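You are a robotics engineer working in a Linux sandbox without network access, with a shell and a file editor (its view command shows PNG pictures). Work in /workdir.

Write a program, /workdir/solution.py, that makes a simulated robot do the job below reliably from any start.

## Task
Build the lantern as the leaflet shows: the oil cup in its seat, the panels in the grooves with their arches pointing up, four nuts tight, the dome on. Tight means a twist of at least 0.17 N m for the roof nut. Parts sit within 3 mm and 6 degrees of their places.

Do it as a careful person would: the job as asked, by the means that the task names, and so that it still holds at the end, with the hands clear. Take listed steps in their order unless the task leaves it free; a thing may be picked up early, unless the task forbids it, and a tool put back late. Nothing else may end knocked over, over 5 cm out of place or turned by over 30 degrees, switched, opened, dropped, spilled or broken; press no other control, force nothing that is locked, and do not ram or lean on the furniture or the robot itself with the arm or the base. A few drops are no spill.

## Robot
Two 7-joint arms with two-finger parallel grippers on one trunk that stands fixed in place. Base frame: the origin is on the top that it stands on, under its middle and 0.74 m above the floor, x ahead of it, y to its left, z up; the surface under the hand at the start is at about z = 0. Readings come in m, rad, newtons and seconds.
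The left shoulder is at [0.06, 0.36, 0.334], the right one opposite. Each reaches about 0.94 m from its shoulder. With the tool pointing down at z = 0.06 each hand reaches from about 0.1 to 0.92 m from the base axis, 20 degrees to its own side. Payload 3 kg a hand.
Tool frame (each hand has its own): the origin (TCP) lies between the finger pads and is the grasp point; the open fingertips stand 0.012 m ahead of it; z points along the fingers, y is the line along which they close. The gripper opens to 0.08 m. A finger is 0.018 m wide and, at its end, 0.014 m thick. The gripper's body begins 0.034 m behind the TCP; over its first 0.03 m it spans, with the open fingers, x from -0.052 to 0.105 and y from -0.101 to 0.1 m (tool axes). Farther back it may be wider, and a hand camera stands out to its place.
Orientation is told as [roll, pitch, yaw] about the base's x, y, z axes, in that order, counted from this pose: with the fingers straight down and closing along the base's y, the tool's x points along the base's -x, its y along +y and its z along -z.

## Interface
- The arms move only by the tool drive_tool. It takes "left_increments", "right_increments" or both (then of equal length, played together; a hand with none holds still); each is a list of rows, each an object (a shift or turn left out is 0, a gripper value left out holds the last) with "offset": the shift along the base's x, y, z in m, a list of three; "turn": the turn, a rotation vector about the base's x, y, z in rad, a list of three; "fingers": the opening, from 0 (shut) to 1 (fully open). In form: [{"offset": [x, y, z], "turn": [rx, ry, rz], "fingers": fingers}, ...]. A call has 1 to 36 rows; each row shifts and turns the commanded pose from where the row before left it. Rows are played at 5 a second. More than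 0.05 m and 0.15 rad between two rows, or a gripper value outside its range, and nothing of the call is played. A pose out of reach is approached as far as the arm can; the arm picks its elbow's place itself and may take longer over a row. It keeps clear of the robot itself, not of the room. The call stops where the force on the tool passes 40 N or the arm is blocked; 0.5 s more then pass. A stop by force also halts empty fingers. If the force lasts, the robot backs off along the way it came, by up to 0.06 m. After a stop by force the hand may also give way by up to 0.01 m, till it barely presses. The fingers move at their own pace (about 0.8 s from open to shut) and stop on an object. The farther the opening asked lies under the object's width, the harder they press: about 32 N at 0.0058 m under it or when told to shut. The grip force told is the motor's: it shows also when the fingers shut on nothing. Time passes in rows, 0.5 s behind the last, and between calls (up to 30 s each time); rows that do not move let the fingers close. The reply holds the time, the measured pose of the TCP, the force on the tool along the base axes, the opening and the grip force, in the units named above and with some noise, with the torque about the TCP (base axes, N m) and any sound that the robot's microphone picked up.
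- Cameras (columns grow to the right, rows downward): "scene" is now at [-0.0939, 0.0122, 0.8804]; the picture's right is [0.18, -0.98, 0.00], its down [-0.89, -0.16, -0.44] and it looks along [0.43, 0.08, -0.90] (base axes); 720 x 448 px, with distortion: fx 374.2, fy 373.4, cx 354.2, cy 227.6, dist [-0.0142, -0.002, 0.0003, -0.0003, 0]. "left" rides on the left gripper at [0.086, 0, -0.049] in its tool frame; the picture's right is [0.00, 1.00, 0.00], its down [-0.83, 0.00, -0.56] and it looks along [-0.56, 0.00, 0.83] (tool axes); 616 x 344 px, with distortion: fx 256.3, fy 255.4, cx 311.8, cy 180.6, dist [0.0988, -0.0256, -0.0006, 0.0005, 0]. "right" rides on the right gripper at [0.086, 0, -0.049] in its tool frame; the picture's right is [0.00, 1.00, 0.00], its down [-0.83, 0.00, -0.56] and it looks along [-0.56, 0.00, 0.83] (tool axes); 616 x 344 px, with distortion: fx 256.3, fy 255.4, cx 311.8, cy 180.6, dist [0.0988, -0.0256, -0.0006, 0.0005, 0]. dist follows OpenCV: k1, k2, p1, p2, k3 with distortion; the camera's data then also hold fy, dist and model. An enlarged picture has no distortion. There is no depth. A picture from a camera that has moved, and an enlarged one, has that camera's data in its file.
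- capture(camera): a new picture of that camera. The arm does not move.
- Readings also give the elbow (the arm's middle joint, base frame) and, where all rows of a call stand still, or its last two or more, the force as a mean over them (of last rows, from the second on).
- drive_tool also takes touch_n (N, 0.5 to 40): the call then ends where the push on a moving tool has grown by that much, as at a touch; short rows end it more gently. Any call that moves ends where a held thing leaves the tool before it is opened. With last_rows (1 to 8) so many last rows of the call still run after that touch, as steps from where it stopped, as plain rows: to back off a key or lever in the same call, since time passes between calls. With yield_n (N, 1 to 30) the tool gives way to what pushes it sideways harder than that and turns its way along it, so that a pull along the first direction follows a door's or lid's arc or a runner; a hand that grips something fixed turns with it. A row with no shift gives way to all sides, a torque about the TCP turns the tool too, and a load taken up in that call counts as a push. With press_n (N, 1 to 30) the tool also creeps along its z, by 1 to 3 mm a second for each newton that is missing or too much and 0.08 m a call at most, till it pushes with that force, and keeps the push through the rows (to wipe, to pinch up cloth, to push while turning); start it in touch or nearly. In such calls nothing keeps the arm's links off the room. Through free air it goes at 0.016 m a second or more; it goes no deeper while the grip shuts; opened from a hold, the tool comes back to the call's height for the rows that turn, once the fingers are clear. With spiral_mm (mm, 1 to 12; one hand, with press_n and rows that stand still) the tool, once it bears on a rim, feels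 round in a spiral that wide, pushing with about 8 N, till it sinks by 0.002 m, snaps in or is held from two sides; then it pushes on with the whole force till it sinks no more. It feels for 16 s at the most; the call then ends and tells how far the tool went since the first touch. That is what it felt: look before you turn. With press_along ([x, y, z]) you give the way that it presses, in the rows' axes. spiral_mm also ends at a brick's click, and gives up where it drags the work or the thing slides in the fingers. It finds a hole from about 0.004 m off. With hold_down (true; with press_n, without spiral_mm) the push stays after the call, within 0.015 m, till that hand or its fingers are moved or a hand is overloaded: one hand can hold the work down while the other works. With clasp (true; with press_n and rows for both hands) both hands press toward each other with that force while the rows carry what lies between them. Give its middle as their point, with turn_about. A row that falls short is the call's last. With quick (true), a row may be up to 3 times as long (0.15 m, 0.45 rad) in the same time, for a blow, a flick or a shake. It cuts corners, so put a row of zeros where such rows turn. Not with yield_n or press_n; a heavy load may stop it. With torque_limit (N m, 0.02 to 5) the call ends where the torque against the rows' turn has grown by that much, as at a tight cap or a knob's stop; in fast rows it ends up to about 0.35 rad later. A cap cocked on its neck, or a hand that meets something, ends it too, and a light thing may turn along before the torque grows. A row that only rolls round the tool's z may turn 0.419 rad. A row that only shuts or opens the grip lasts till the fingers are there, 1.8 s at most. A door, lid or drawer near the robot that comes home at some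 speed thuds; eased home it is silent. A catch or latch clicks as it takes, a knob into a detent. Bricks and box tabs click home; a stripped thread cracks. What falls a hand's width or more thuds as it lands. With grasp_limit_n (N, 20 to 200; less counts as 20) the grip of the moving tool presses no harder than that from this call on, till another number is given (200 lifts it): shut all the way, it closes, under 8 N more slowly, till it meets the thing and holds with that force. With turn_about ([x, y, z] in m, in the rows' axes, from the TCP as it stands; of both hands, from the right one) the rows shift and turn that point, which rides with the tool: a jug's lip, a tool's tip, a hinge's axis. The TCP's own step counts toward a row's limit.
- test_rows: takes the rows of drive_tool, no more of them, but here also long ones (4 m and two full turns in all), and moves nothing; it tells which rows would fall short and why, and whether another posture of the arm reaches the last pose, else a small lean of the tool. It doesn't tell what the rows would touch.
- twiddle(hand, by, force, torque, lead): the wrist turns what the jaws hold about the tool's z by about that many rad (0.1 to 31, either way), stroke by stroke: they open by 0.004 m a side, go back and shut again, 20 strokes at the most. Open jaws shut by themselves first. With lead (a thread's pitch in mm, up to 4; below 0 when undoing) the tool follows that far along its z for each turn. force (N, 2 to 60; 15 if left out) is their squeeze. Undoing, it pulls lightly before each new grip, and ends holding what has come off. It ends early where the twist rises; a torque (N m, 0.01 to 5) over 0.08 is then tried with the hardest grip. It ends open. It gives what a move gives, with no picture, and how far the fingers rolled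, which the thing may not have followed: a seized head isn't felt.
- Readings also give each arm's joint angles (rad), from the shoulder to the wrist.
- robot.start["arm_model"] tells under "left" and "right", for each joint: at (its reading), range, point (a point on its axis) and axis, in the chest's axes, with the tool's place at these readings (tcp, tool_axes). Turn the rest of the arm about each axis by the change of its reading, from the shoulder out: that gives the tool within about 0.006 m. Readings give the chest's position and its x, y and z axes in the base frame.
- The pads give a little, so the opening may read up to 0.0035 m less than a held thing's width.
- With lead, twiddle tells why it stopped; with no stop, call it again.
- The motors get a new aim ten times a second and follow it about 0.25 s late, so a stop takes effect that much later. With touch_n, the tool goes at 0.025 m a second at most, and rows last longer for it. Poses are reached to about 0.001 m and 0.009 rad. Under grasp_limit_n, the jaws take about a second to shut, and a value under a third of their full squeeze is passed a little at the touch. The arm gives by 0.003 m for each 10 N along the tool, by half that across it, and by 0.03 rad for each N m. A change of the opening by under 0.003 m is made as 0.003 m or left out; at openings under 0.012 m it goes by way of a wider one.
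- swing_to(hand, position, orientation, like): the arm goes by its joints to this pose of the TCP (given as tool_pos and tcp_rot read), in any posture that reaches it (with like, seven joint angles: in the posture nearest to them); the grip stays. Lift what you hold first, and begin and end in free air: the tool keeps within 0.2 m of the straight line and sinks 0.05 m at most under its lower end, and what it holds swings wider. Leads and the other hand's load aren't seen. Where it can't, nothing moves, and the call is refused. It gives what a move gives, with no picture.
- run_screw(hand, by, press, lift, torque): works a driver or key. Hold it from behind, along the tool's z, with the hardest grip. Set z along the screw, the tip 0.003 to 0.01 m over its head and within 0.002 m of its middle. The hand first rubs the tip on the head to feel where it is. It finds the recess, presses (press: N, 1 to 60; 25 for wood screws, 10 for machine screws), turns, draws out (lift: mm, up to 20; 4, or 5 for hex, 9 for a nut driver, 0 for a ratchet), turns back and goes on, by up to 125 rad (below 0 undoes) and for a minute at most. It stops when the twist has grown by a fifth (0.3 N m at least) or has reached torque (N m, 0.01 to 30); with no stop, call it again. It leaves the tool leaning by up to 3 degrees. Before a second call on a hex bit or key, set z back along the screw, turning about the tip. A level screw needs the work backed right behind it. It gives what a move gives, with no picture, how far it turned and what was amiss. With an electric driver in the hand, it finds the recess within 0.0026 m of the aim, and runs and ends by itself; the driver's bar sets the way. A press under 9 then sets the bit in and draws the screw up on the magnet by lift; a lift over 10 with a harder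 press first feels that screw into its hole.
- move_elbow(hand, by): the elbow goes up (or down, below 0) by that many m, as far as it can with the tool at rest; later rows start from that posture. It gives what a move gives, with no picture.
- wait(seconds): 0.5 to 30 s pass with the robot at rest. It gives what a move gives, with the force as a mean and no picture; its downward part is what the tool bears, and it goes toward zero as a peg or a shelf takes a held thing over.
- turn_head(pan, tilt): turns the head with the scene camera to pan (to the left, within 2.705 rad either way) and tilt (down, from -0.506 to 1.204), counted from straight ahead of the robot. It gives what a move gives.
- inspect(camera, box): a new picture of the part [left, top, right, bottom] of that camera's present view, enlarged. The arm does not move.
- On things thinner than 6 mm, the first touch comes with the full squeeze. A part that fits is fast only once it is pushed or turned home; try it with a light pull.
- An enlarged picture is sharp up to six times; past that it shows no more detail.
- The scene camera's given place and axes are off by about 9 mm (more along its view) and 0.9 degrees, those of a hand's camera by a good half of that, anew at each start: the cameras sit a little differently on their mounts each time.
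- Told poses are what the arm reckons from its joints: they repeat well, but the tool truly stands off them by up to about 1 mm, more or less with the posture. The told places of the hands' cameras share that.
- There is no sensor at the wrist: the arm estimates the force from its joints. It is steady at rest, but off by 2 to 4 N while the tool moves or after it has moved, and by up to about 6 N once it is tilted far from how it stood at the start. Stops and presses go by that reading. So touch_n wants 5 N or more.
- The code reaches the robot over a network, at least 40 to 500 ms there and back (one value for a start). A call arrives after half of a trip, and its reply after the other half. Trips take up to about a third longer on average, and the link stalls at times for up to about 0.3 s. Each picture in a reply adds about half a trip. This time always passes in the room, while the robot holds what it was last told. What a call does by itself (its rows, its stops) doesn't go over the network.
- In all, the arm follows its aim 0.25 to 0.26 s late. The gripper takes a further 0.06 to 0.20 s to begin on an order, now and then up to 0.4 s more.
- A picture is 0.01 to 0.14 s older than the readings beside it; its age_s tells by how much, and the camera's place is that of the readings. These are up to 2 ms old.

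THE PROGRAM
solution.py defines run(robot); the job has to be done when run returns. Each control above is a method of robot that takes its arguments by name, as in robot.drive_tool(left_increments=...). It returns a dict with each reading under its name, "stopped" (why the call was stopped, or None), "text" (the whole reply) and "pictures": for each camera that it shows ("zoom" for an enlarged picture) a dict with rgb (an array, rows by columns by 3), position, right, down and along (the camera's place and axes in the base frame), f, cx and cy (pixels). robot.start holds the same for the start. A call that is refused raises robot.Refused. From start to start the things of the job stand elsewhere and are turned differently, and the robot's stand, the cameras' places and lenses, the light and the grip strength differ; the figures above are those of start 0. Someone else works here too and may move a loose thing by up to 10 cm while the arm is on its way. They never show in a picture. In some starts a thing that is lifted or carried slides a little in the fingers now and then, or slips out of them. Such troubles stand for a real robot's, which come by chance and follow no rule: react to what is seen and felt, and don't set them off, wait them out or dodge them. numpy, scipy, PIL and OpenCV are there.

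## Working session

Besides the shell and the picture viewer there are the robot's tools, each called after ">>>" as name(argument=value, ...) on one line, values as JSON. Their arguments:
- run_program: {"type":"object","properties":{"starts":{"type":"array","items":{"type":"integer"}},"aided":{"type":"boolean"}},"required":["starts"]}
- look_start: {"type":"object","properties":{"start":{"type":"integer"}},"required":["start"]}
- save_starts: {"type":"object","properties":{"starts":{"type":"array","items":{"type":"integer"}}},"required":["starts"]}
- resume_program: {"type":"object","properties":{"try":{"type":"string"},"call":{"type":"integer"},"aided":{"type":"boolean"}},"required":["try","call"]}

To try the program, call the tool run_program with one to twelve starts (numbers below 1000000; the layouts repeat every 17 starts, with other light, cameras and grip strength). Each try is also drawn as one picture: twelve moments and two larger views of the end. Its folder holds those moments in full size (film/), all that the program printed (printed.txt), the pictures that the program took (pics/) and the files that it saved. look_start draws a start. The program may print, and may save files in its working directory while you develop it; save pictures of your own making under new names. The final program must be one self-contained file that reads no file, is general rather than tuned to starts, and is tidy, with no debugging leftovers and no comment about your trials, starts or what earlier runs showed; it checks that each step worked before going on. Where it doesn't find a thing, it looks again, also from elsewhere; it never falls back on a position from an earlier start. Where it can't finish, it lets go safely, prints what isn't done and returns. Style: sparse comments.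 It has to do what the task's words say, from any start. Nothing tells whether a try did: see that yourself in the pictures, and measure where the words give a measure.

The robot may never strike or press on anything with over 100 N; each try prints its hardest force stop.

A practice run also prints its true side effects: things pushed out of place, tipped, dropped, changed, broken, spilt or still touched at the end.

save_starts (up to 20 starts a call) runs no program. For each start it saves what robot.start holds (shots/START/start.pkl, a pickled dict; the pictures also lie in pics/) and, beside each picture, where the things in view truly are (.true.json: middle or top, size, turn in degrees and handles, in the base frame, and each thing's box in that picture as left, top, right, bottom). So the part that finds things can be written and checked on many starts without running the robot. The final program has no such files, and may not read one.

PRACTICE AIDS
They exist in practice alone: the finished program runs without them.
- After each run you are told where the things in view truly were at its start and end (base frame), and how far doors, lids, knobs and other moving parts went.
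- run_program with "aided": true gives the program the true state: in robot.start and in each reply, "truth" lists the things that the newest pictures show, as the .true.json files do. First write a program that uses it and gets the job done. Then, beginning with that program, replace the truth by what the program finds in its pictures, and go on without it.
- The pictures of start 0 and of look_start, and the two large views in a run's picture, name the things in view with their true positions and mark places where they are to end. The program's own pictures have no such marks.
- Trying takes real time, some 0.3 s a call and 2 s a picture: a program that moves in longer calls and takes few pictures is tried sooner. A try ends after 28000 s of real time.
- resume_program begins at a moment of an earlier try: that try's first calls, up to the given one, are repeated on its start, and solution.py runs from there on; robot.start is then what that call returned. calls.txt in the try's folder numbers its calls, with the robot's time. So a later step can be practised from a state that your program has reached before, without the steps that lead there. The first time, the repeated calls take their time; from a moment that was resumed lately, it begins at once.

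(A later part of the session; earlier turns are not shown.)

View /workdir/v/m0.png

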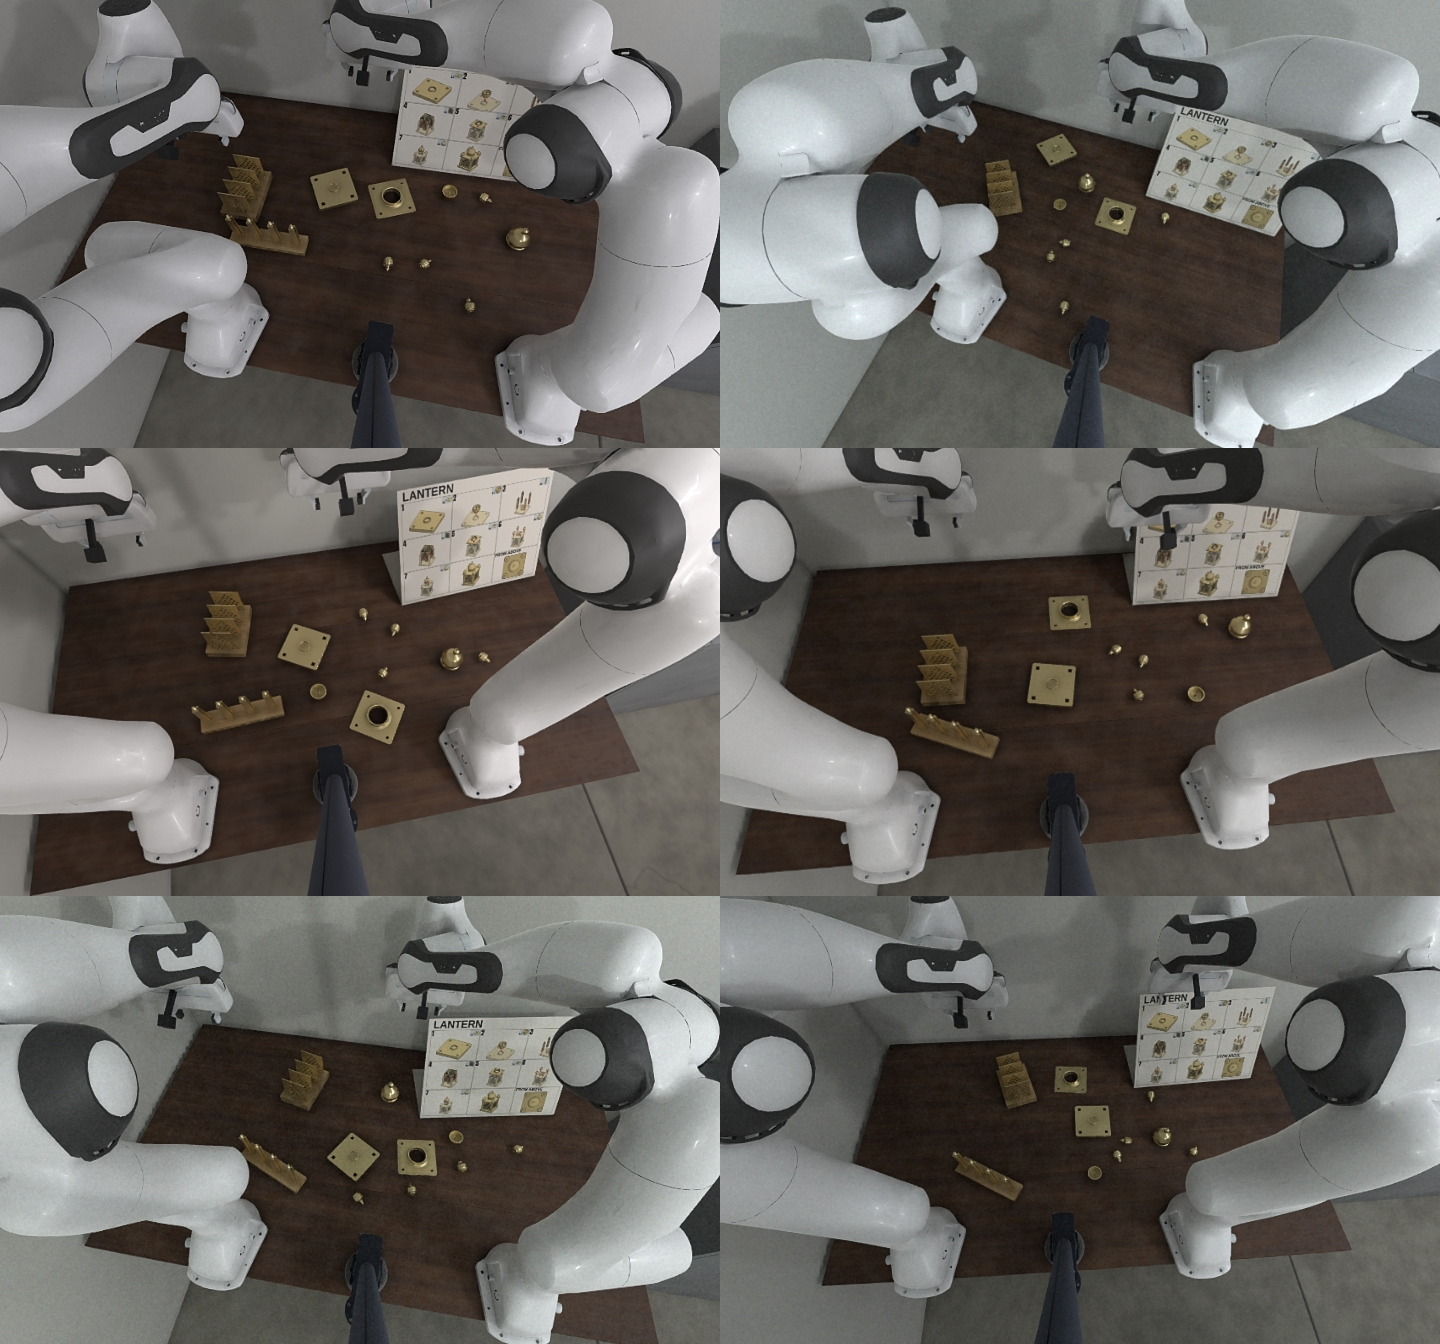

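```bash
cd /workdir; cat > solution.py <<'EOF'
import numpy as np
def run(robot):
    print(robot.start.get('truth'))
    def z(box):
        r=robot.inspect(camera='scene',box=box)
        p=r['pictures']['zoom']
        print({k:(v if k!='rgb' else v.shape) for k,v in p.items()}, r['t'] if 't' in r else None, r['text'])
    z([385,10,565,160])
    z([395,30,495,110])
    z([465,20,565,100])
    z([395,80,495,160])
    z([455,70,555,150])
    z([185,135,275,215])
    z([185,230,295,295])
    z([270,170,350,255])
    z([340,210,420,300])
    z([430,185,500,235])
    z([350,150,410,195])
EOF
```

```text
(no output)
```

>>> run_program(starts=[2], aided=true)

```text
start 2: the program ran to its end; ended at 1 s after 11 calls; force stops 0; side effects: none; picture: runs/002_start2/film.png
truly, at the start (base frame, m): lantern base middle [0.37, 0.021, 0.009], turned -120.0 degrees; oil cup middle [0.232, 0.004, 0.013], turned -139.0 degrees; lantern roof middle [0.147, -0.131, 0.009], turned 147.0 degrees; grooved post middle [0.207, 0.276, 0.064], turned -87.0 degrees; pierced panel middle [0.399, 0.226, 0.052], turned -101.0 degrees; grooved post middle [0.21, 0.224, 0.064], turned -87.0 degrees; pierced panel middle [0.438, 0.219, 0.052], turned -101.0 degrees; grooved post middle [0.213, 0.172, 0.064], turned -87.0 degrees; pierced panel middle [0.478, 0.211, 0.052], turned -101.0 degrees; grooved post middle [0.215, 0.12, 0.064], turned -87.0 degrees; pierced panel middle [0.517, 0.203, 0.052], turned -101.0 degrees; lantern dome middle [0.261, -0.355, 0.039], turned 115.0 degrees; roof nut middle [0.439, -0.155, 0.012], turned -175.0 degrees; roof nut middle [0.375, -0.227, 0.012], turned 148.0 degrees; roof nut middle [0.25, -0.445, 0.012], turned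 -139.0 degrees; roof nut middle [0.259, -0.171, 0.012], turned -44.0 degrees
truly, at the end (base frame, m): lantern base middle [0.37, 0.021, 0.009], turned -120.0 degrees; oil cup middle [0.232, 0.004, 0.013], turned -139.0 degrees; lantern roof middle [0.147, -0.131, 0.009], turned 147.0 degrees; grooved post middle [0.207, 0.276, 0.064], turned -87.0 degrees; pierced panel middle [0.399, 0.226, 0.052], turned -101.0 degrees; grooved post middle [0.21, 0.224, 0.064], turned -87.0 degrees; pierced panel middle [0.438, 0.219, 0.052], turned -101.0 degrees; grooved post middle [0.213, 0.172, 0.064], turned -87.0 degrees; pierced panel middle [0.478, 0.211, 0.052], turned -101.0 degrees; grooved post middle [0.215, 0.12, 0.064], turned -87.0 degrees; pierced panel middle [0.517, 0.203, 0.052], turned -101.0 degrees; lantern dome middle [0.261, -0.355, 0.039], turned 115.0 degrees; roof nut middle [0.439, -0.155, 0.012], turned -175.0 degrees; roof nut middle [0.375, -0.227, 0.012], turned 148.0 degrees; roof nut middle [0.25, -0.445, 0.012], turned -139.0 degrees; roof nut middle [0.259, -0.171, 0.012], turned -44.0 degrees
 of its own
{'position': array([-0.097 , -0.0121,  0.8779]), 'right': array([-0.1894, -0.9819,  0.    ]), 'down': array([-0.8993,  0.1734, -0.4014]), 'along': array([ 0.3942, -0.076 , -0.9159]), 'f': 2034.5, 'cx': -147.8, 'cy': 827.4, 'age_s': 0.027, 'rgb': (450, 720, 3)} None 5.56 times; it has an f, cx and cy of its own
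{'position': array([-0.097 , -0.0121,  0.8779]), 'right': array([-0.1894, -0.9819,  0.    ]), 'down': array([-0.8993,  0.1734, -0.4014]), 'along': array([ 0.3942, -0.076 , -0.9159]), 'f': 2021.9, 'cx': -479.3, 'cy': 880.7, 'age_s': 0.047, 'rgb': (450, 720, 3)} None 5.53 times; it has an f, cx and cy of its own
{'position': array([-0.097 , -0.0121,  0.8779]), 'right': array([-0.1894, -0.9819,  0.    ]), 'down': array([-0.8993,  0.1734, -0.4014]), 'along': array([ 0.3942, -0.076 , -0.9159]), 'f': 2040.9, 'cx': 1055.2, 'cy': 520.3, 'age_s': 0.023, 'rgb': (450, 720, 3)} None 5.58 times; it has an f, cx and cy of its own
{'position': array([-0.097 , -0.0121,  0.8779]), 'right': array([-0.1894, -0.9819,  0.    ]), 'down': array([-0.8993,  0.1734, -0.4014]), 'along': array([ 0.3942, -0.076 , -0.9159]), 'f': 2382.8, 'cx': 1105.8, 'cy': -3.6, 'age_s': 0.023, 'rgb': (450, 720, 3)} None 6.52 times; it has an f, cx and cy of its own
{'position': array([-0.097 , -0.0121,  0.8779]), 'right': array([-0.1894, -0.9819,  0.    ]), 'down': array([-0.8993,  0.1734, -0.4014]), 'along': array([ 0.3942, -0.076 , -0.9159]), 'f': 1929.5, 'cx': 593.4, 'cy': 304.8, 'age_s': 0.033, 'rgb': (450, 720, 3)} None 5.28 times; it has an f, cx and cy of its own
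{'position': array([-0.097 , -0.0121,  0.8779]), 'right': array([-0.1894, -0.9819,  0.    ]), 'down': array([-0.8993,  0.1734, -0.4014]), 'along': array([ 0.3942, -0.076 , -0.9159]), 'f': 1821.1, 'cx': 231.2, 'cy': 88.0, 'age_s': 0.02, 'rgb': (450, 720, 3)} None 4.98 times; it has an f, cx and cy of its own
{'position': array([-0.097 , -0.0121,  0.8779]), 'right': array([-0.1894, -0.9819,  0.    ]), 'down': array([-0.8993,  0.1734, -0.4014]), 'along': array([ 0.3942, -0.076 , -0.9159]), 'f': 3274.4, 'cx': -634.8, 'cy': 383.2, 'age_s': 0.03, 'rgb': (450, 720, 3)} None 8.96 times; it has an f, cx and cy of its own
{'position': array([-0.097 , -0.0121,  0.8779]), 'right': array([-0.1894, -0.9819,  0.    ]), 'down': array([-0.8993,  0.1734, -0.4014]), 'along': array([ 0.3942, -0.076 , -0.9159]), 'f': 3635.5, 'cx': 102.9, 'cy': 774.5, 'age_s': 0.04, 'rgb': (450, 720, 3)} None 9.94 times; it has an f, cx and cy of its own
```

```bash
cd /workdir; ls -R runs/002_start2 | head -60; cat runs/002_start2/calls.txt; head -c 1500 runs/002_start2/printed.txt
```

```text
runs/002_start2:
calls.txt
film
film.png
pics
printed.txt
solution.py

runs/002_start2/film:
00_0s.png
01_0s.png
02_0s.png
03_0s.png
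04_0s.png
05_0s.png
06_1s.png
07_1s.png
08_1s.png
09_1s.png
10_1s.png
11_1s.png

runs/002_start2/pics:
000_left.json
000_left.png
000_right.json
000_right.png
000_scene.json
000_scene.png
001_zoom.json
001_zoom.png
002_zoom.json
002_zoom.png
003_zoom.json
003_zoom.png
004_zoom.json
004_zoom.png
005_zoom.json
005_zoom.png
006_zoom.json
006_zoom.png
007_zoom.json
007_zoom.png
008_zoom.json
008_zoom.png
009_zoom.json
009_zoom.png
010_zoom.json
010_zoom.png
011_zoom.json
011_zoom.png
1 0.1 s inspect
2 0.2 s inspect
3 0.3 s inspect
4 0.4 s inspect
5 0.5 s inspect
6 0.7 s inspect
7 0.8 s inspect
8 0.9 s inspect
9 1.0 s inspect
10 1.1 s inspect
11 1.2 s inspect
[{'name': 'lantern base', 'centre': [0.37, 0.021, 0.009], 'size': [0.11, 0.11, 0.018], 'yaw': -120.0, 'tilt': 0, 'foot_top_z': [0.0, 0.018]}, {'name': 'oil cup', 'centre': [0.232, 0.004, 0.013], 'size': [0.04, 0.04, 0.026], 'yaw': -139.0, 'tilt': 0, 'foot_top_z': [0.0, 0.026]}, {'name': 'lantern roof', 'centre': [0.147, -0.131, 0.009], 'size': [0.11, 0.11, 0.018], 'yaw': 147.0, 'tilt': 0, 'foot_top_z': [0.0, 0.018]}, {'name': 'grooved post', 'centre': [0.207, 0.276, 0.064], 'size': [0.014, 0.014, 0.115], 'yaw': -87.0, 'tilt': 0, 'foot_top_z': [0.006, 0.121]}, {'name': 'pierced panel', 'centre': [0.399, 0.226, 0.052], 'size': [0.074, 0.002, 0.091], 'yaw': -101.0, 'tilt': 2, 'foot_top_z': [0.006, 0.097]}, {'name': 'grooved post', 'centre': [0.21, 0.224, 0.064], 'size': [0.014, 0.014, 0.115], 'yaw': -87.0, 'tilt': 0, 'foot_top_z': [0.006, 0.121]}, {'name': 'pierced panel', 'centre': [0.438, 0.219, 0.052], 'size': [0.074, 0.002, 0.091], 'yaw': -101.0, 'tilt': 2, 'foot_top_z': [0.006, 0.097]}, {'name': 'grooved post', 'centre': [0.213, 0.172, 0.064], 'size': [0.014, 0.014, 0.115], 'yaw': -87.0, 'tilt': 0, 'foot_top_z': [0.006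, 0.121]}, {'name': 'pierced panel', 'centre': [0.478, 0.211, 0.052], 'size': [0.074, 0.002, 0.091], 'yaw': -101.0, 'tilt': 2, 'foot_top_z': [0.006, 0.097]}, {'name': 'grooved post', 'centre': [0.215, 0.12, 0.064], 'size': [0.014, 0.014, 0.115], 'yaw': -87.0, 'tilt': 0, 'foot_top_z': [0.006, 0.121]}, {'name': 'pierced panel', 'centre': [0.517, 0.203, 0.052], '
```

View /workdir/runs/002_start2/pics/001_zoom.png

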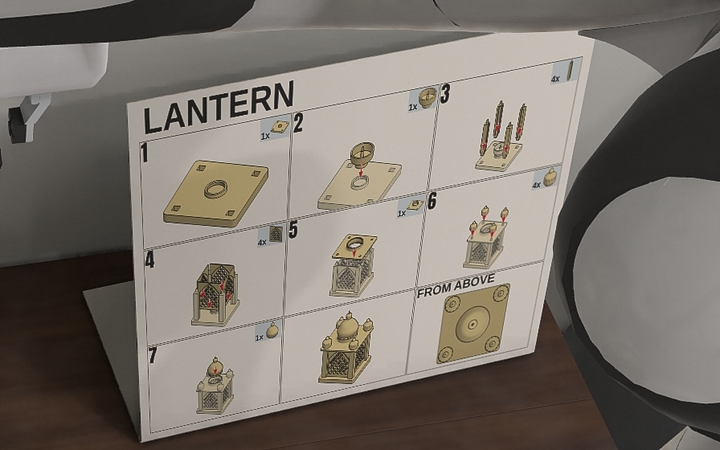

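```bash
cd /workdir; cat > mont.py <<'EOF'
import cv2,numpy as np,sys,glob
def mont(files,out,cols=2,scale=1.0,gain=1.0):
    ims=[]
    for f in files:
        im=cv2.imread(f)
        if scale!=1: im=cv2.resize(im,None,fx=scale,fy=scale,interpolation=cv2.INTER_AREA if scale<1 else cv2.INTER_CUBIC)
        if gain!=1: im=np.clip(im*gain,0,255).astype(np.uint8)
        cv2.putText(im,f.split('/')[-1][:-4],(3,14),0,0.45,(0,255,255),1)
        ims.append(im)
    h=max(i.shape[0] for i in ims); w=max(i.shape[1] for i in ims)
    rows=(len(ims)+cols-1)//cols
    M=np.zeros((rows*h,cols*w,3),np.uint8)
    for k,im in enumerate(ims):
        M[k//cols*h:k//cols*h+im.shape[0],k%cols*w:k%cols*w+im.shape[1]]=im
    cv2.imwrite(out,M)
if __name__=='__main__':
    out,cols,scale,gain=sys.argv[1],int(sys.argv[2]),float(sys.argv[3]),float(sys.argv[4])
    mont(sys.argv[5:],out,cols,scale,gain)
EOF
python3 mont.py v/a.png 2 1 1 runs/002_start2/pics/00[2-5]_zoom.png; python3 mont.py v/b.png 2 1 1.4 runs/002_start2/pics/00[6-9]_zoom.png runs/002_start2/pics/01*_zoom.png
```

```text
(no output)
```

View /workdir/v/a.png

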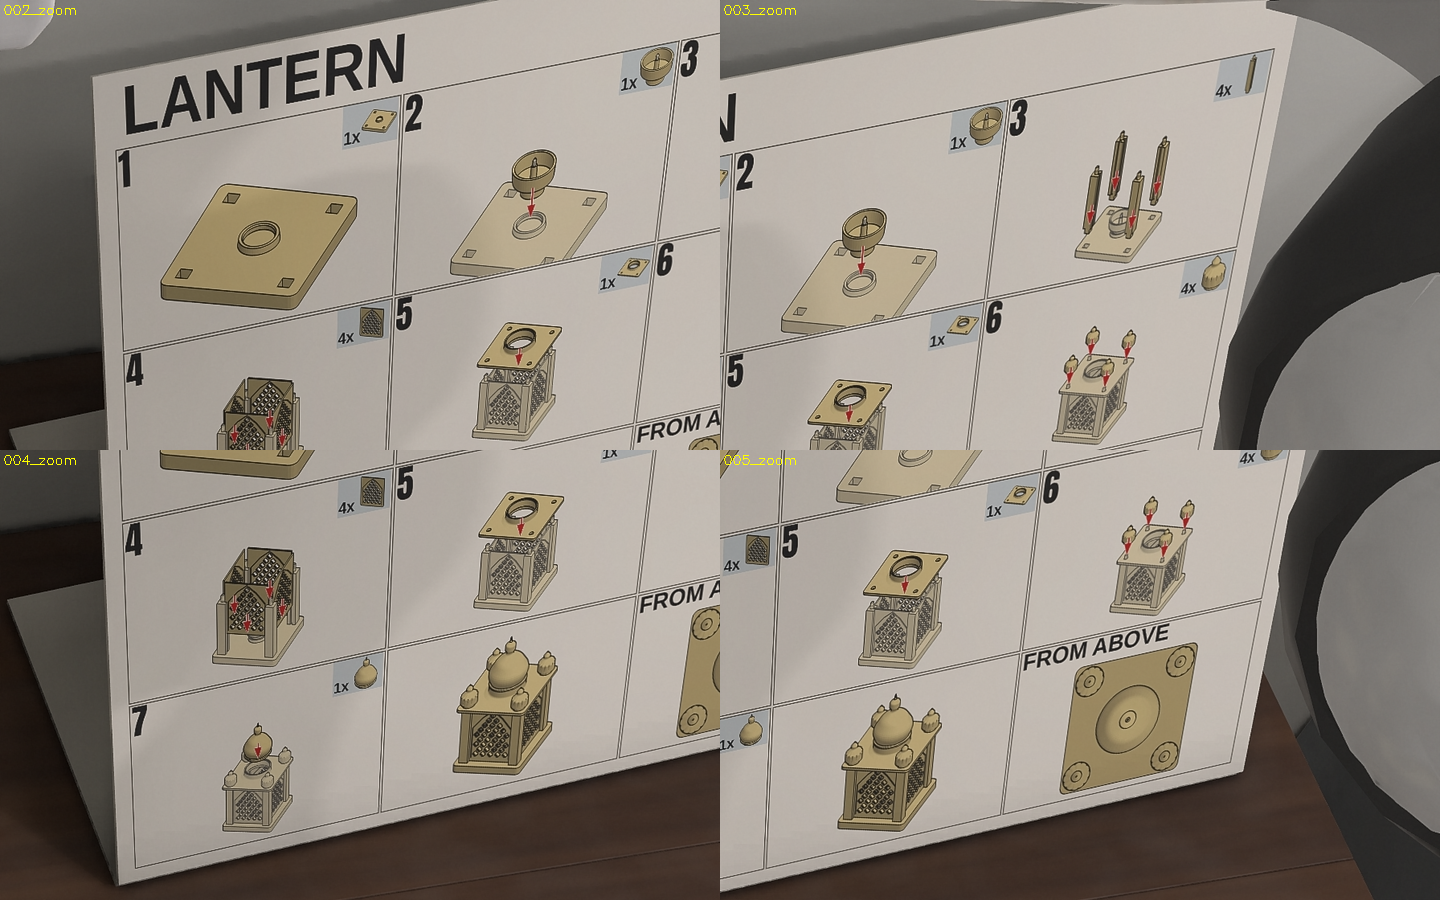

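View /workdir/v/b.png

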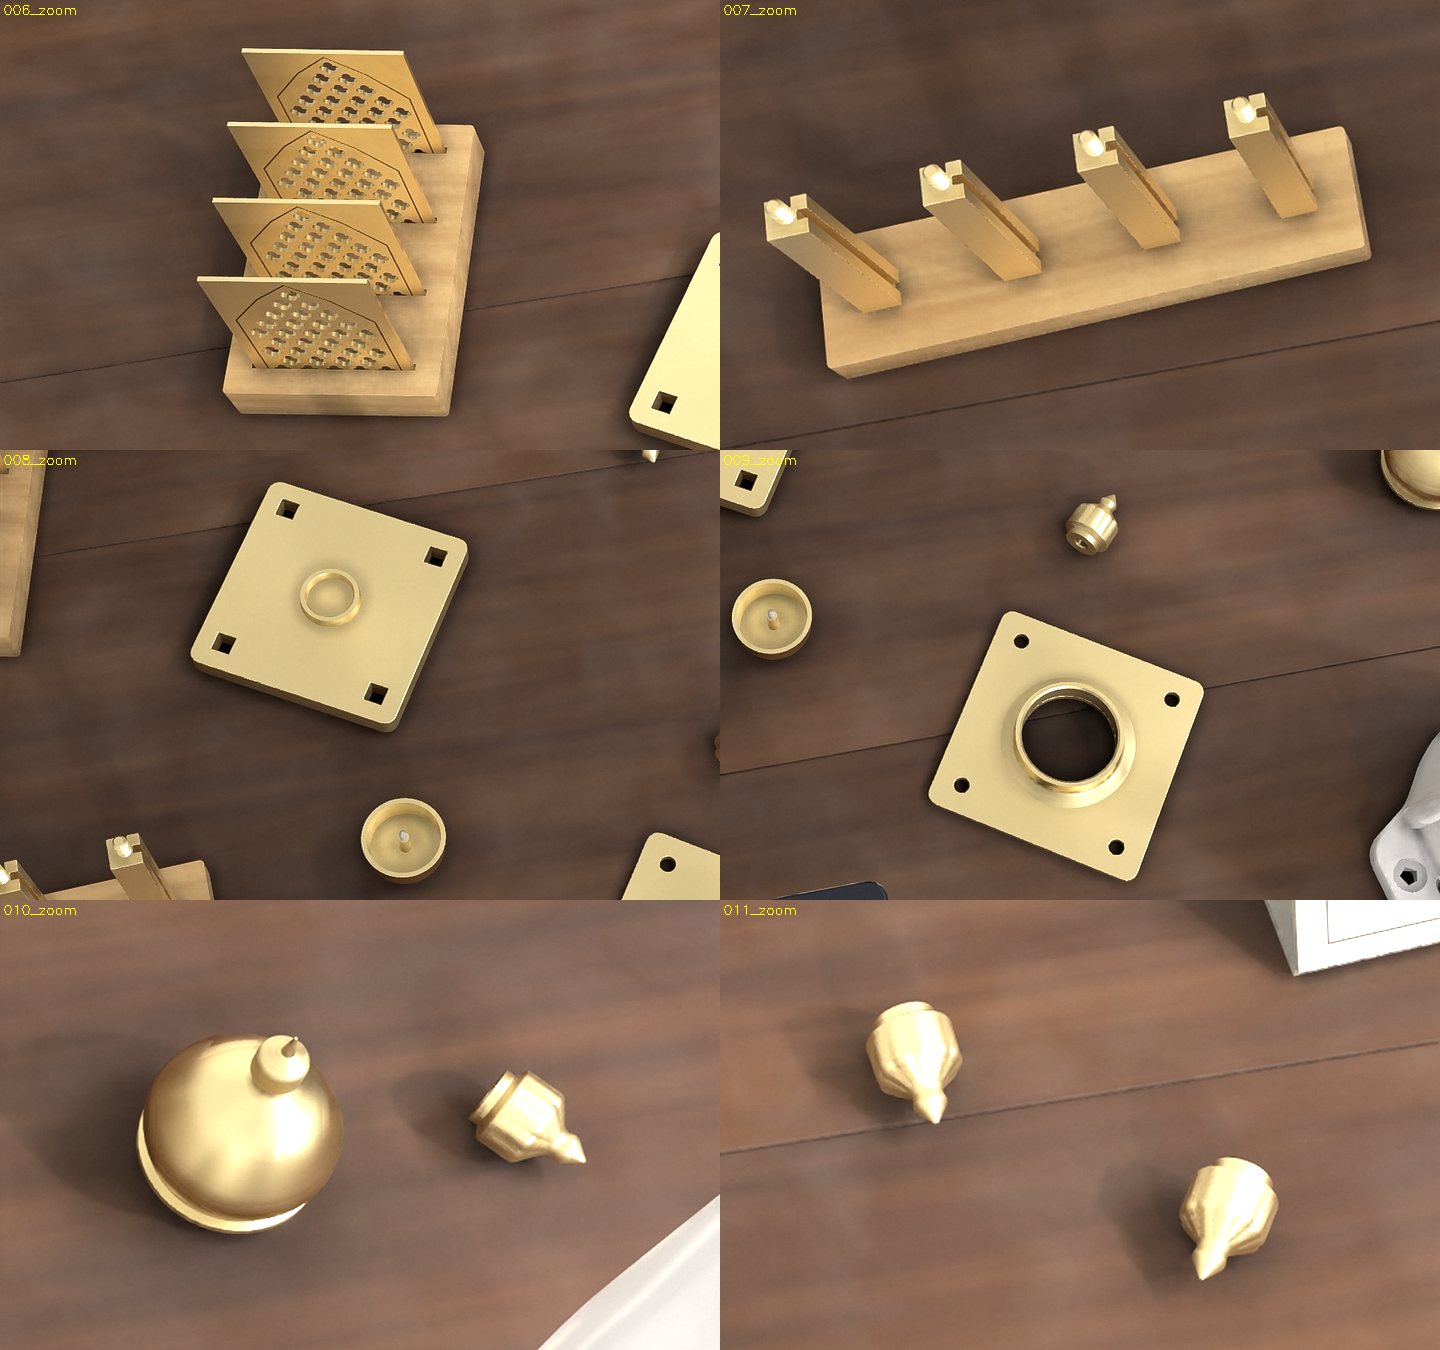

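```bash
cd /workdir; mkdir -p dev; cat > dev/core0.py <<'EOF'
import numpy as np, time, json
from scipy.spatial.transform import Rotation as Rot
R0=np.diag([-1.,1,-1])
def rv(v): return Rot.from_rotvec(v).as_matrix()
def Rz(a): return rv([0,0,a])
def Ry(a): return rv([0,a,0])
def down(yaw,tilt=0.): return Rz(yaw)@Ry(tilt)@R0
class B:
    def __init__(s,robot):
        s.r=robot; s.last=robot.start
    def pose(s,h):
        return np.array(s.last[h+'_tool_pos']), Rot.from_euler('xyz',s.last[h+'_tcp_rot']).as_matrix()@R0
    def call(s,name,**k):
        r=getattr(s.r,name)(**k)
        if 'left_tool_pos' in r or 'right_tool_pos' in r: s.last={**s.last,**r}
        return r
    def go(s,h,p,R=None,f=None,step=0.04,astep=0.14,tail=0,**k):
        p0,Ra=s.pose(h)
        if R is None: R=Ra
        d=np.array(p)-p0; w=Rot.from_matrix(R@Ra.T).as_rotvec()
        n=int(max(1,np.ceil(np.linalg.norm(d)/step),np.ceil(np.linalg.norm(w)/astep)))
        rows=[{'offset':list(d/n),'turn':list(w/n)} for i in range(n)]+[{} for i in range(tail)]
        if f is not None: rows[0]['fingers']=f
        for i in range(0,len(rows),36):
            r=s.call('drive_tool',**{h+'_increments':rows[i:i+36]},**k)
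            if r['stopped']: print('STOP',r['stopped']); break
        return r
    def zoom(s,h,P,half,cam=None):
        c=s.r.capture(camera=cam or h)['pictures'][cam or h] if False else None
        p,R=s.pose(h)
        pic=s.r.start['pictures'][h]
        Rc=R@np.array([[0,-.827,-.562],[1,0,0],[0,-.562,.827]]); pc=p+R@[.086,0,-.049]
        q=Rc.T@(np.array(P)-pc); x=q[:2]/q[2]; r2=x@x; x=x*(1+pic['dist'][0]*r2+pic['dist'][1]*r2*r2)
        u,v=pic['f']*x[0]+pic['cx'],pic['fy']*x[1]+pic['cy']; hw=half/np.linalg.norm(q)*pic['f']
        box=[max(0,u-hw),max(0,v-hw),min(616,u+hw),min(344,v+hw)]
        return s.r.inspect(camera=h,box=[int(round(b)) for b in box])
def T(robot,name):
    return [t for t in robot.start['truth'] if t['name']==name]
EOF
cat > dev/e1.py <<'EOF'
def run(robot):
    b=B(robot)
    t0=time.time()
    r=b.go('right',[0.40,-0.30,0.33])
    print(time.time()-t0, r.keys(), list(r['pictures']), r['text'])
    base=np.array(T(robot,'lantern base')[0]['centre']); by=np.radians(T(robot,'lantern base')[0]['yaw'])
    for yaw in (-30,-120,60):
        a=np.radians(yaw)
        tgt=base+[0,0,0.12]-Rz(a)@[0.0,0,0]
        r=b.go('left',[tgt[0],tgt[1],0.22],down(a))
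        r=b.go('left',tgt,down(a))
        print(time.time()-t0,tgt,r['left_tool_pos'],r['left_tcp_rot'],a,r['left_joint angles'],r['left_contact_force'])
        r=b.zoom('left',base,0.08)
        print(time.time()-t0,r.keys(),r['text'])
        if yaw==-120: b.go('left',[tgt[0],tgt[1],0.22],down(-0.5))
    r=robot.capture(camera='left'); print(r.keys(),r['text'])
    r=b.go('left',[0.38,0.05,0.25],down(0))
    print(robot.test_rows(left_increments=[{'offset':[0,-0.6,-0.1]}]))
    print(robot.test_rows(left_increments=[{'offset':[0,-0.1,-0.1],'turn':[0,0,3.0]}]))
    R=Rz(np.pi/2)@Ry(-0.9)@R0
    r=b.go('right',[0.38,-0.22,0.25],R)
    print(r['text'])
    robot.capture(camera='right')
    robot.capture(camera='scene')
    robot.capture(camera='left')
EOF
cat dev/core0.py dev/e1.py > solution.py
```

```text
(no output)
```

>>> run_program(starts=[2], aided=true)

```text
start 2: the program ran to its end; ended at 24 s after 19 calls; force stops 0; side effects: none; picture: runs/003_start2/film.png
truly, at the start (base frame, m): lantern base middle [0.37, 0.021, 0.009], turned -120.0 degrees; oil cup middle [0.232, 0.004, 0.013], turned -139.0 degrees; lantern roof middle [0.147, -0.131, 0.009], turned 147.0 degrees; grooved post middle [0.207, 0.276, 0.064], turned -87.0 degrees; pierced panel middle [0.399, 0.226, 0.052], turned -101.0 degrees; grooved post middle [0.21, 0.224, 0.064], turned -87.0 degrees; pierced panel middle [0.438, 0.219, 0.052], turned -101.0 degrees; grooved post middle [0.213, 0.172, 0.064], turned -87.0 degrees; pierced panel middle [0.478, 0.211, 0.052], turned -101.0 degrees; grooved post middle [0.215, 0.12, 0.064], turned -87.0 degrees; pierced panel middle [0.517, 0.203, 0.052], turned -101.0 degrees; lantern dome middle [0.261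, -0.355, 0.039], turned 115.0 degrees; roof nut middle [0.439, -0.155, 0.012], turned -175.0 degrees; roof nut middle [0.375, -0.227, 0.012], turned 148.0 degrees; roof nut middle [0.25, -0.445, 0.012], turned -139.0 degrees; roof nut middle [0.259, -0.171, 0.012], turned -44.0 degrees
truly, at the end (base frame, m): lantern base middle [0.37, 0.021, 0.009], turned -120.0 degrees; oil cup middle [0.232, 0.004, 0.013], turned -139.0 degrees; lantern roof middle [0.147, -0.131, 0.009], turned 147.0 degrees; grooved post middle [0.207, 0.276, 0.064], turned -87.0 degrees; pierced panel middle [0.399, 0.226, 0.052], turned -101.0 degrees; grooved post middle [0.21, 0.224, 0.064], turned -87.0 degrees; pierced panel middle [0.438, 0.219, 0.052], turned -101.0 degrees; grooved post middle [0.213, 0.172, 0.064], turned -87.0 degrees; pierced panel middle [0.478, 0.211, 0.052], turned -101.0 degrees; grooved post middle [0.215, 0.12, 0.064], turned -87.0 degrees; pierced panel middle [0.517, 0.203, 0.052], turned -101.0 degrees; lantern dome middle [0.261, -0.355, 0.039], turned 115.0 degrees; roof nut middle [0.439, -0.155, 0.012], turned -175.0 degrees; roof nut middle [0.375, -0.227, 0.012], turned 148.0 degrees; roof nut middle [0.25, -0.445, 0.012], turned -139.0 degrees; roof nut middle [0.259, -0.171, 0.012], turned -44.0 degrees
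2, 0.091], 'yaw': -101.0, 'tilt': 2, 'foot_top_z': [0.006, 0.097]}, {'name': 'grooved post', 'centre': [0.21, 0.224, 0.064], 'size': [0.014, 0.014, 0.115], 'yaw': -87.0, 'tilt': 0, 'foot_top_z': [0.006, 0.121]}, {'name': 'pierced panel', 'centre': [0.438, 0.219, 0.052], 'size': [0.074, 0.002, 0.091], 'yaw': -101.0, 'tilt': 2, 'foot_top_z': [0.006, 0.097]}, {'name': 'grooved post', 'centre': [0.213, 0.172, 0.064], 'size': [0.014, 0.014, 0.115], 'yaw': -87.0, 'tilt': 0, 'foot_top_z': [0.006, 0.121]}, {'name': 'pierced panel', 'centre': [0.478, 0.211, 0.052], 'size': [0.074, 0.002, 0.091], 'yaw': -101.0, 'tilt': 2, 'foot_top_z': [0.006, 0.097]}, {'name': 'grooved post', 'centre': [0.215, 0.12, 0.064], 'size': [0.014, 0.014, 0.115], 'yaw': -87.0, 'tilt': 0, 'foot_top_z': [0.006, 0.121]}, {'name': 'pierced panel', 'centre': [0.517, 0.203, 0.052], 'size': [0.074, 0.002, 0.091], 'yaw': -101.0, 'tilt': 2, 'foot_top_z': [0.006, 0.097]}, {'name': 'lantern dome', 'centre': [0.261, -0.355, 0.039], 'size': [0.057, 0.057, 0.078], 'yaw': 115.0, 'tilt': 0, 'foot_top_z': [0.0, 0.078]}, {'name': 'roof nut', 'centre': [0.439, -0.155, 0.012], 'size': [0.025, 0.025, 0.033], 'yaw': -175.0, 'tilt': 93, 'foot_top_z': [-0.001, 0.026]}, {'name': 'roof nut', 'centre': [0.375, -0.227, 0.012], 'size': [0.025, 0.025, 0.033], 'yaw': 148.0, 'tilt': 93, 'foot_top_z': [-0.001, 0.026]}, {'name': 'roof nut', 'centre': [0.25, -0.445, 0.012], 'size': [0.025, 0.025, 0.033], 'yaw': -139.0, 'tilt': 93, 'foot_top_z': [-0.001, 0.026]}, {'name': 'roof nut', 'centre': [0.259, -0.171, 0.012], 'size': [0.025, 0.025, 0.033], 'yaw': -44.0, 'tilt': 93, 'foot_top_z': [-0.001, 0.026]}], 'pictures': {}}
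t: 23.3
left_tool_pos: [0.3802, 0.0504, 0.2502]
left_tcp_rot: [0.002, 0.002, 0.002]
left_contact_force: [0.1, -0.3, -0.2]
left_wrist_torque: [0.09, 0.04, 0.15]
left_opening: 0.08
left_grasp_force: 0.1
left_joint angles: [0.297, -0.213, 0.471, 2.513, 0.131, 0.826, 0.672]
left_elbow: [0.054, 0.3231, 0.658]
right_tool_pos: [0.3805, -0.2192, 0.2501]
right_tcp_rot: [0.002, -0.902, 1.574]
right_contact_force: [-2.6, 1.0, 0.6]
right_wrist_torque: [-0.24, -0.33, -0.29]
right_opening: 0.08
right_grasp_force: 0.1
right_joint angles: [1.089, -0.951, -1.19, 2.957, 0.079, 0.576, -1.56]
right_elbow: [0.0171, -0.608, 0.5429]
right joints allow a turn about the tool's z of: [4.189, -2.793]
chest position: [-0.0001, -0.0002, 0.334]
chest axes: [[1.0, 0.0, 0.0], [0.0, 1.0, 0.0], [0.0, 0.0, 1.0]]
head pan, tilt: [-0.19, 1.157]
```

```bash
cd /workdir; sed -e "s/'truth': \[.*\], 'pictures'/TRUTH/" runs/003_start2/printed.txt | cut -c1-700 | head -70; ls runs/003_start2/pics | grep png; python3 mont.py v/a.png 2 1 1.2 $(ls runs/003_start2/pics/*.png | tail -n +4 | tail -8)
```

```text
0.4735243320465088 dict_keys(['stopped', 'text', 't', 'left_tool_pos', 'left_tcp_rot', 'left_contact_force', 'left_wrist_torque', 'left_opening', 'left_grasp_force', 'left_joint angles', 'left_elbow', 'right_tool_pos', 'right_tcp_rot', 'right_contact_force', 'right_wrist_torque', 'right_opening', 'right_grasp_force', 'right_joint angles', 'right_elbow', "right joints allow a turn about the tool's z of", 'chest position', 'chest axes', 'head pan, tilt', 'truth', 'pictures']) [] t: 1.9
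left_tool_pos: [0.5575, 0.3744, 0.265]
left_tcp_rot: [0.0, 0.002, 0.0]
left_contact_force: [0.7, -0.2, 0.7]
left_wrist_torque: [0.29, 0.06, 0.23]
left_opening: 0.08
left_grasp_force: 0.0
left_joint angles: [-0.017, -0.063, -0.01, 2.33, -0.002, 0.876, -0.028]
left_elbow: [0.1221, 0.362, 0.655]
right_tool_pos: [0.4001, -0.3003, 0.3299]
right_tcp_rot: [0.002, -0.002, 0.0]
right_contact_force: [-0.5, 0.4, -1.3]
right_wrist_torque: [-0.01, 0.1, -0.2]
right_opening: 0.08
right_grasp_force: 0.1
right_joint angles: [0.258, -0.642, -0.08, 2.681, -0.052, 1.101, 0.218]
right_elbow: [-0.0579, -0.3982, 0.636]
right joints allow a turn about the tool's z of: [2.793, -4.712]
chest position: [-0.0002, -0.0002, 0.334]
chest axes: [[1.0, -0.0001, 0.0], [0.0001, 1.0, 0.0], [0.0, 0.0, 1.0]]
head pan, tilt: [-0.19, 1.157]
1.4540648460388184 [0.37  0.021 0.129] [0.3695, 0.0214, 0.1285] [0.003, -0.004, -0.529] -0.5235987755982988 [0.393, 0.131, 0.422, 2.541, -0.124, 0.483, 0.391] [-0.8, -1.3, -0.1]
1.9554166793823242 dict_keys(['stopped', 'text', '1.62 times; it has an f, cx and cy of its own', 'truth', 'pictures']) 1.62 times; it has an f, cx and cy of its own
2.9296841621398926 [0.37  0.021 0.129] [0.3692, 0.0206, 0.1292] [-0.001, 0.003, -2.096] -2.0943951023931953 [0.372, 0.134, 0.443, 2.536, -0.127, 0.49, -1.171] [0.3, -0.1, -0.1]
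3.222419500350952 dict_keys(['stopped', 'text', '1.62 times; it has an f, cx and cy of its own', 'truth', 'pictures']) 1.62 times; it has an f, cx and cy of its own
5.124920129776001 [0.37  0.021 0.129] [0.3703, 0.0208, 0.1289] [0.003, 0.002, 1.044] 1.0471975511965976 [0.295, 0.143, 0.515, 2.532, -0.145, 0.492, 1.977] [0.7, 0.4, -1.8]
5.430585145950317 dict_keys(['stopped', 'text', '1.62 times; it has an f, cx and cy of its own', 'truth', 'pictures']) 1.62 times; it has an f, cx and cy of its own
dict_keys(['stopped', 'text', 'taken', 'truth', 'pictures']) taken
{'stopped': None, 'text': 'left hand would fall short: row 1 (row 1: the arm would meet the other arm; short by 0.404 m and 0.0 rad; no clear posture reaches the last pose from here)', 'left hand would fall short': 'row 1 (row 1: the arm would meet the other arm; short by 0.404 m and 0.0 rad; no clear posture reaches the last pose from here)', TRUTH: {}}
{'stopped': None, 'text': "left hand would fall short: row 1 (row 1: the arm would meet the robot's body; short by 0.048 m and 1.03 rad; another posture of the arm reaches the last pose)", 'left hand would fall short': "row 1 (row 1: the arm would meet the robot's body; short by 0.048 m and 1.03 rad; another posture of the arm reaches the last pose)", TRUTH: {}}
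t: 23.3
left_tool_pos: [0.3802, 0.0504, 0.2502]
left_tcp_rot: [0.002, 0.002, 0.002]
left_contact_force: [0.1, -0.3, -0.2]
left_wrist_torque: [0.09, 0.04, 0.15]
left_opening: 0.08
left_grasp_force: 0.1
left_joint angles: [0.297, -0.213, 0.471, 2.513, 0.131, 0.826, 0.672]
left_elbow: [0.054, 0.3231, 0.658]
right_tool_pos: [0.3805, -0.2192, 0.2501]
right_tcp_rot: [0.002, -0.902, 1.574]
right_contact_force: [-2.6, 1.0, 0.6]
right_wrist_torque: [-0.24, -0.33, -0.29]
right_opening: 0.08
right_grasp_force: 0.1
right_joint angles: [1.089, -0.951, -1.19, 2.957, 0.079, 0.576, -1.56]
right_elbow: [0.0171, -0.608, 0.5429]
right joints allow a turn about the tool's z of: [4.189, -2.793]
chest position: [-0.0001, -0.0002, 0.334]
chest axes: [[1.0, 0.0, 0.0], [0.0, 1.0, 0.0], [0.0, 0.0, 1.0]]
head pan, tilt: [-0.19, 1.157]
000_left.png
000_right.png
000_scene.png
005_zoom.png
008_zoom.png
013_zoom.png
014_left.png
020_right.png
021_scene.png
022_left.png
```

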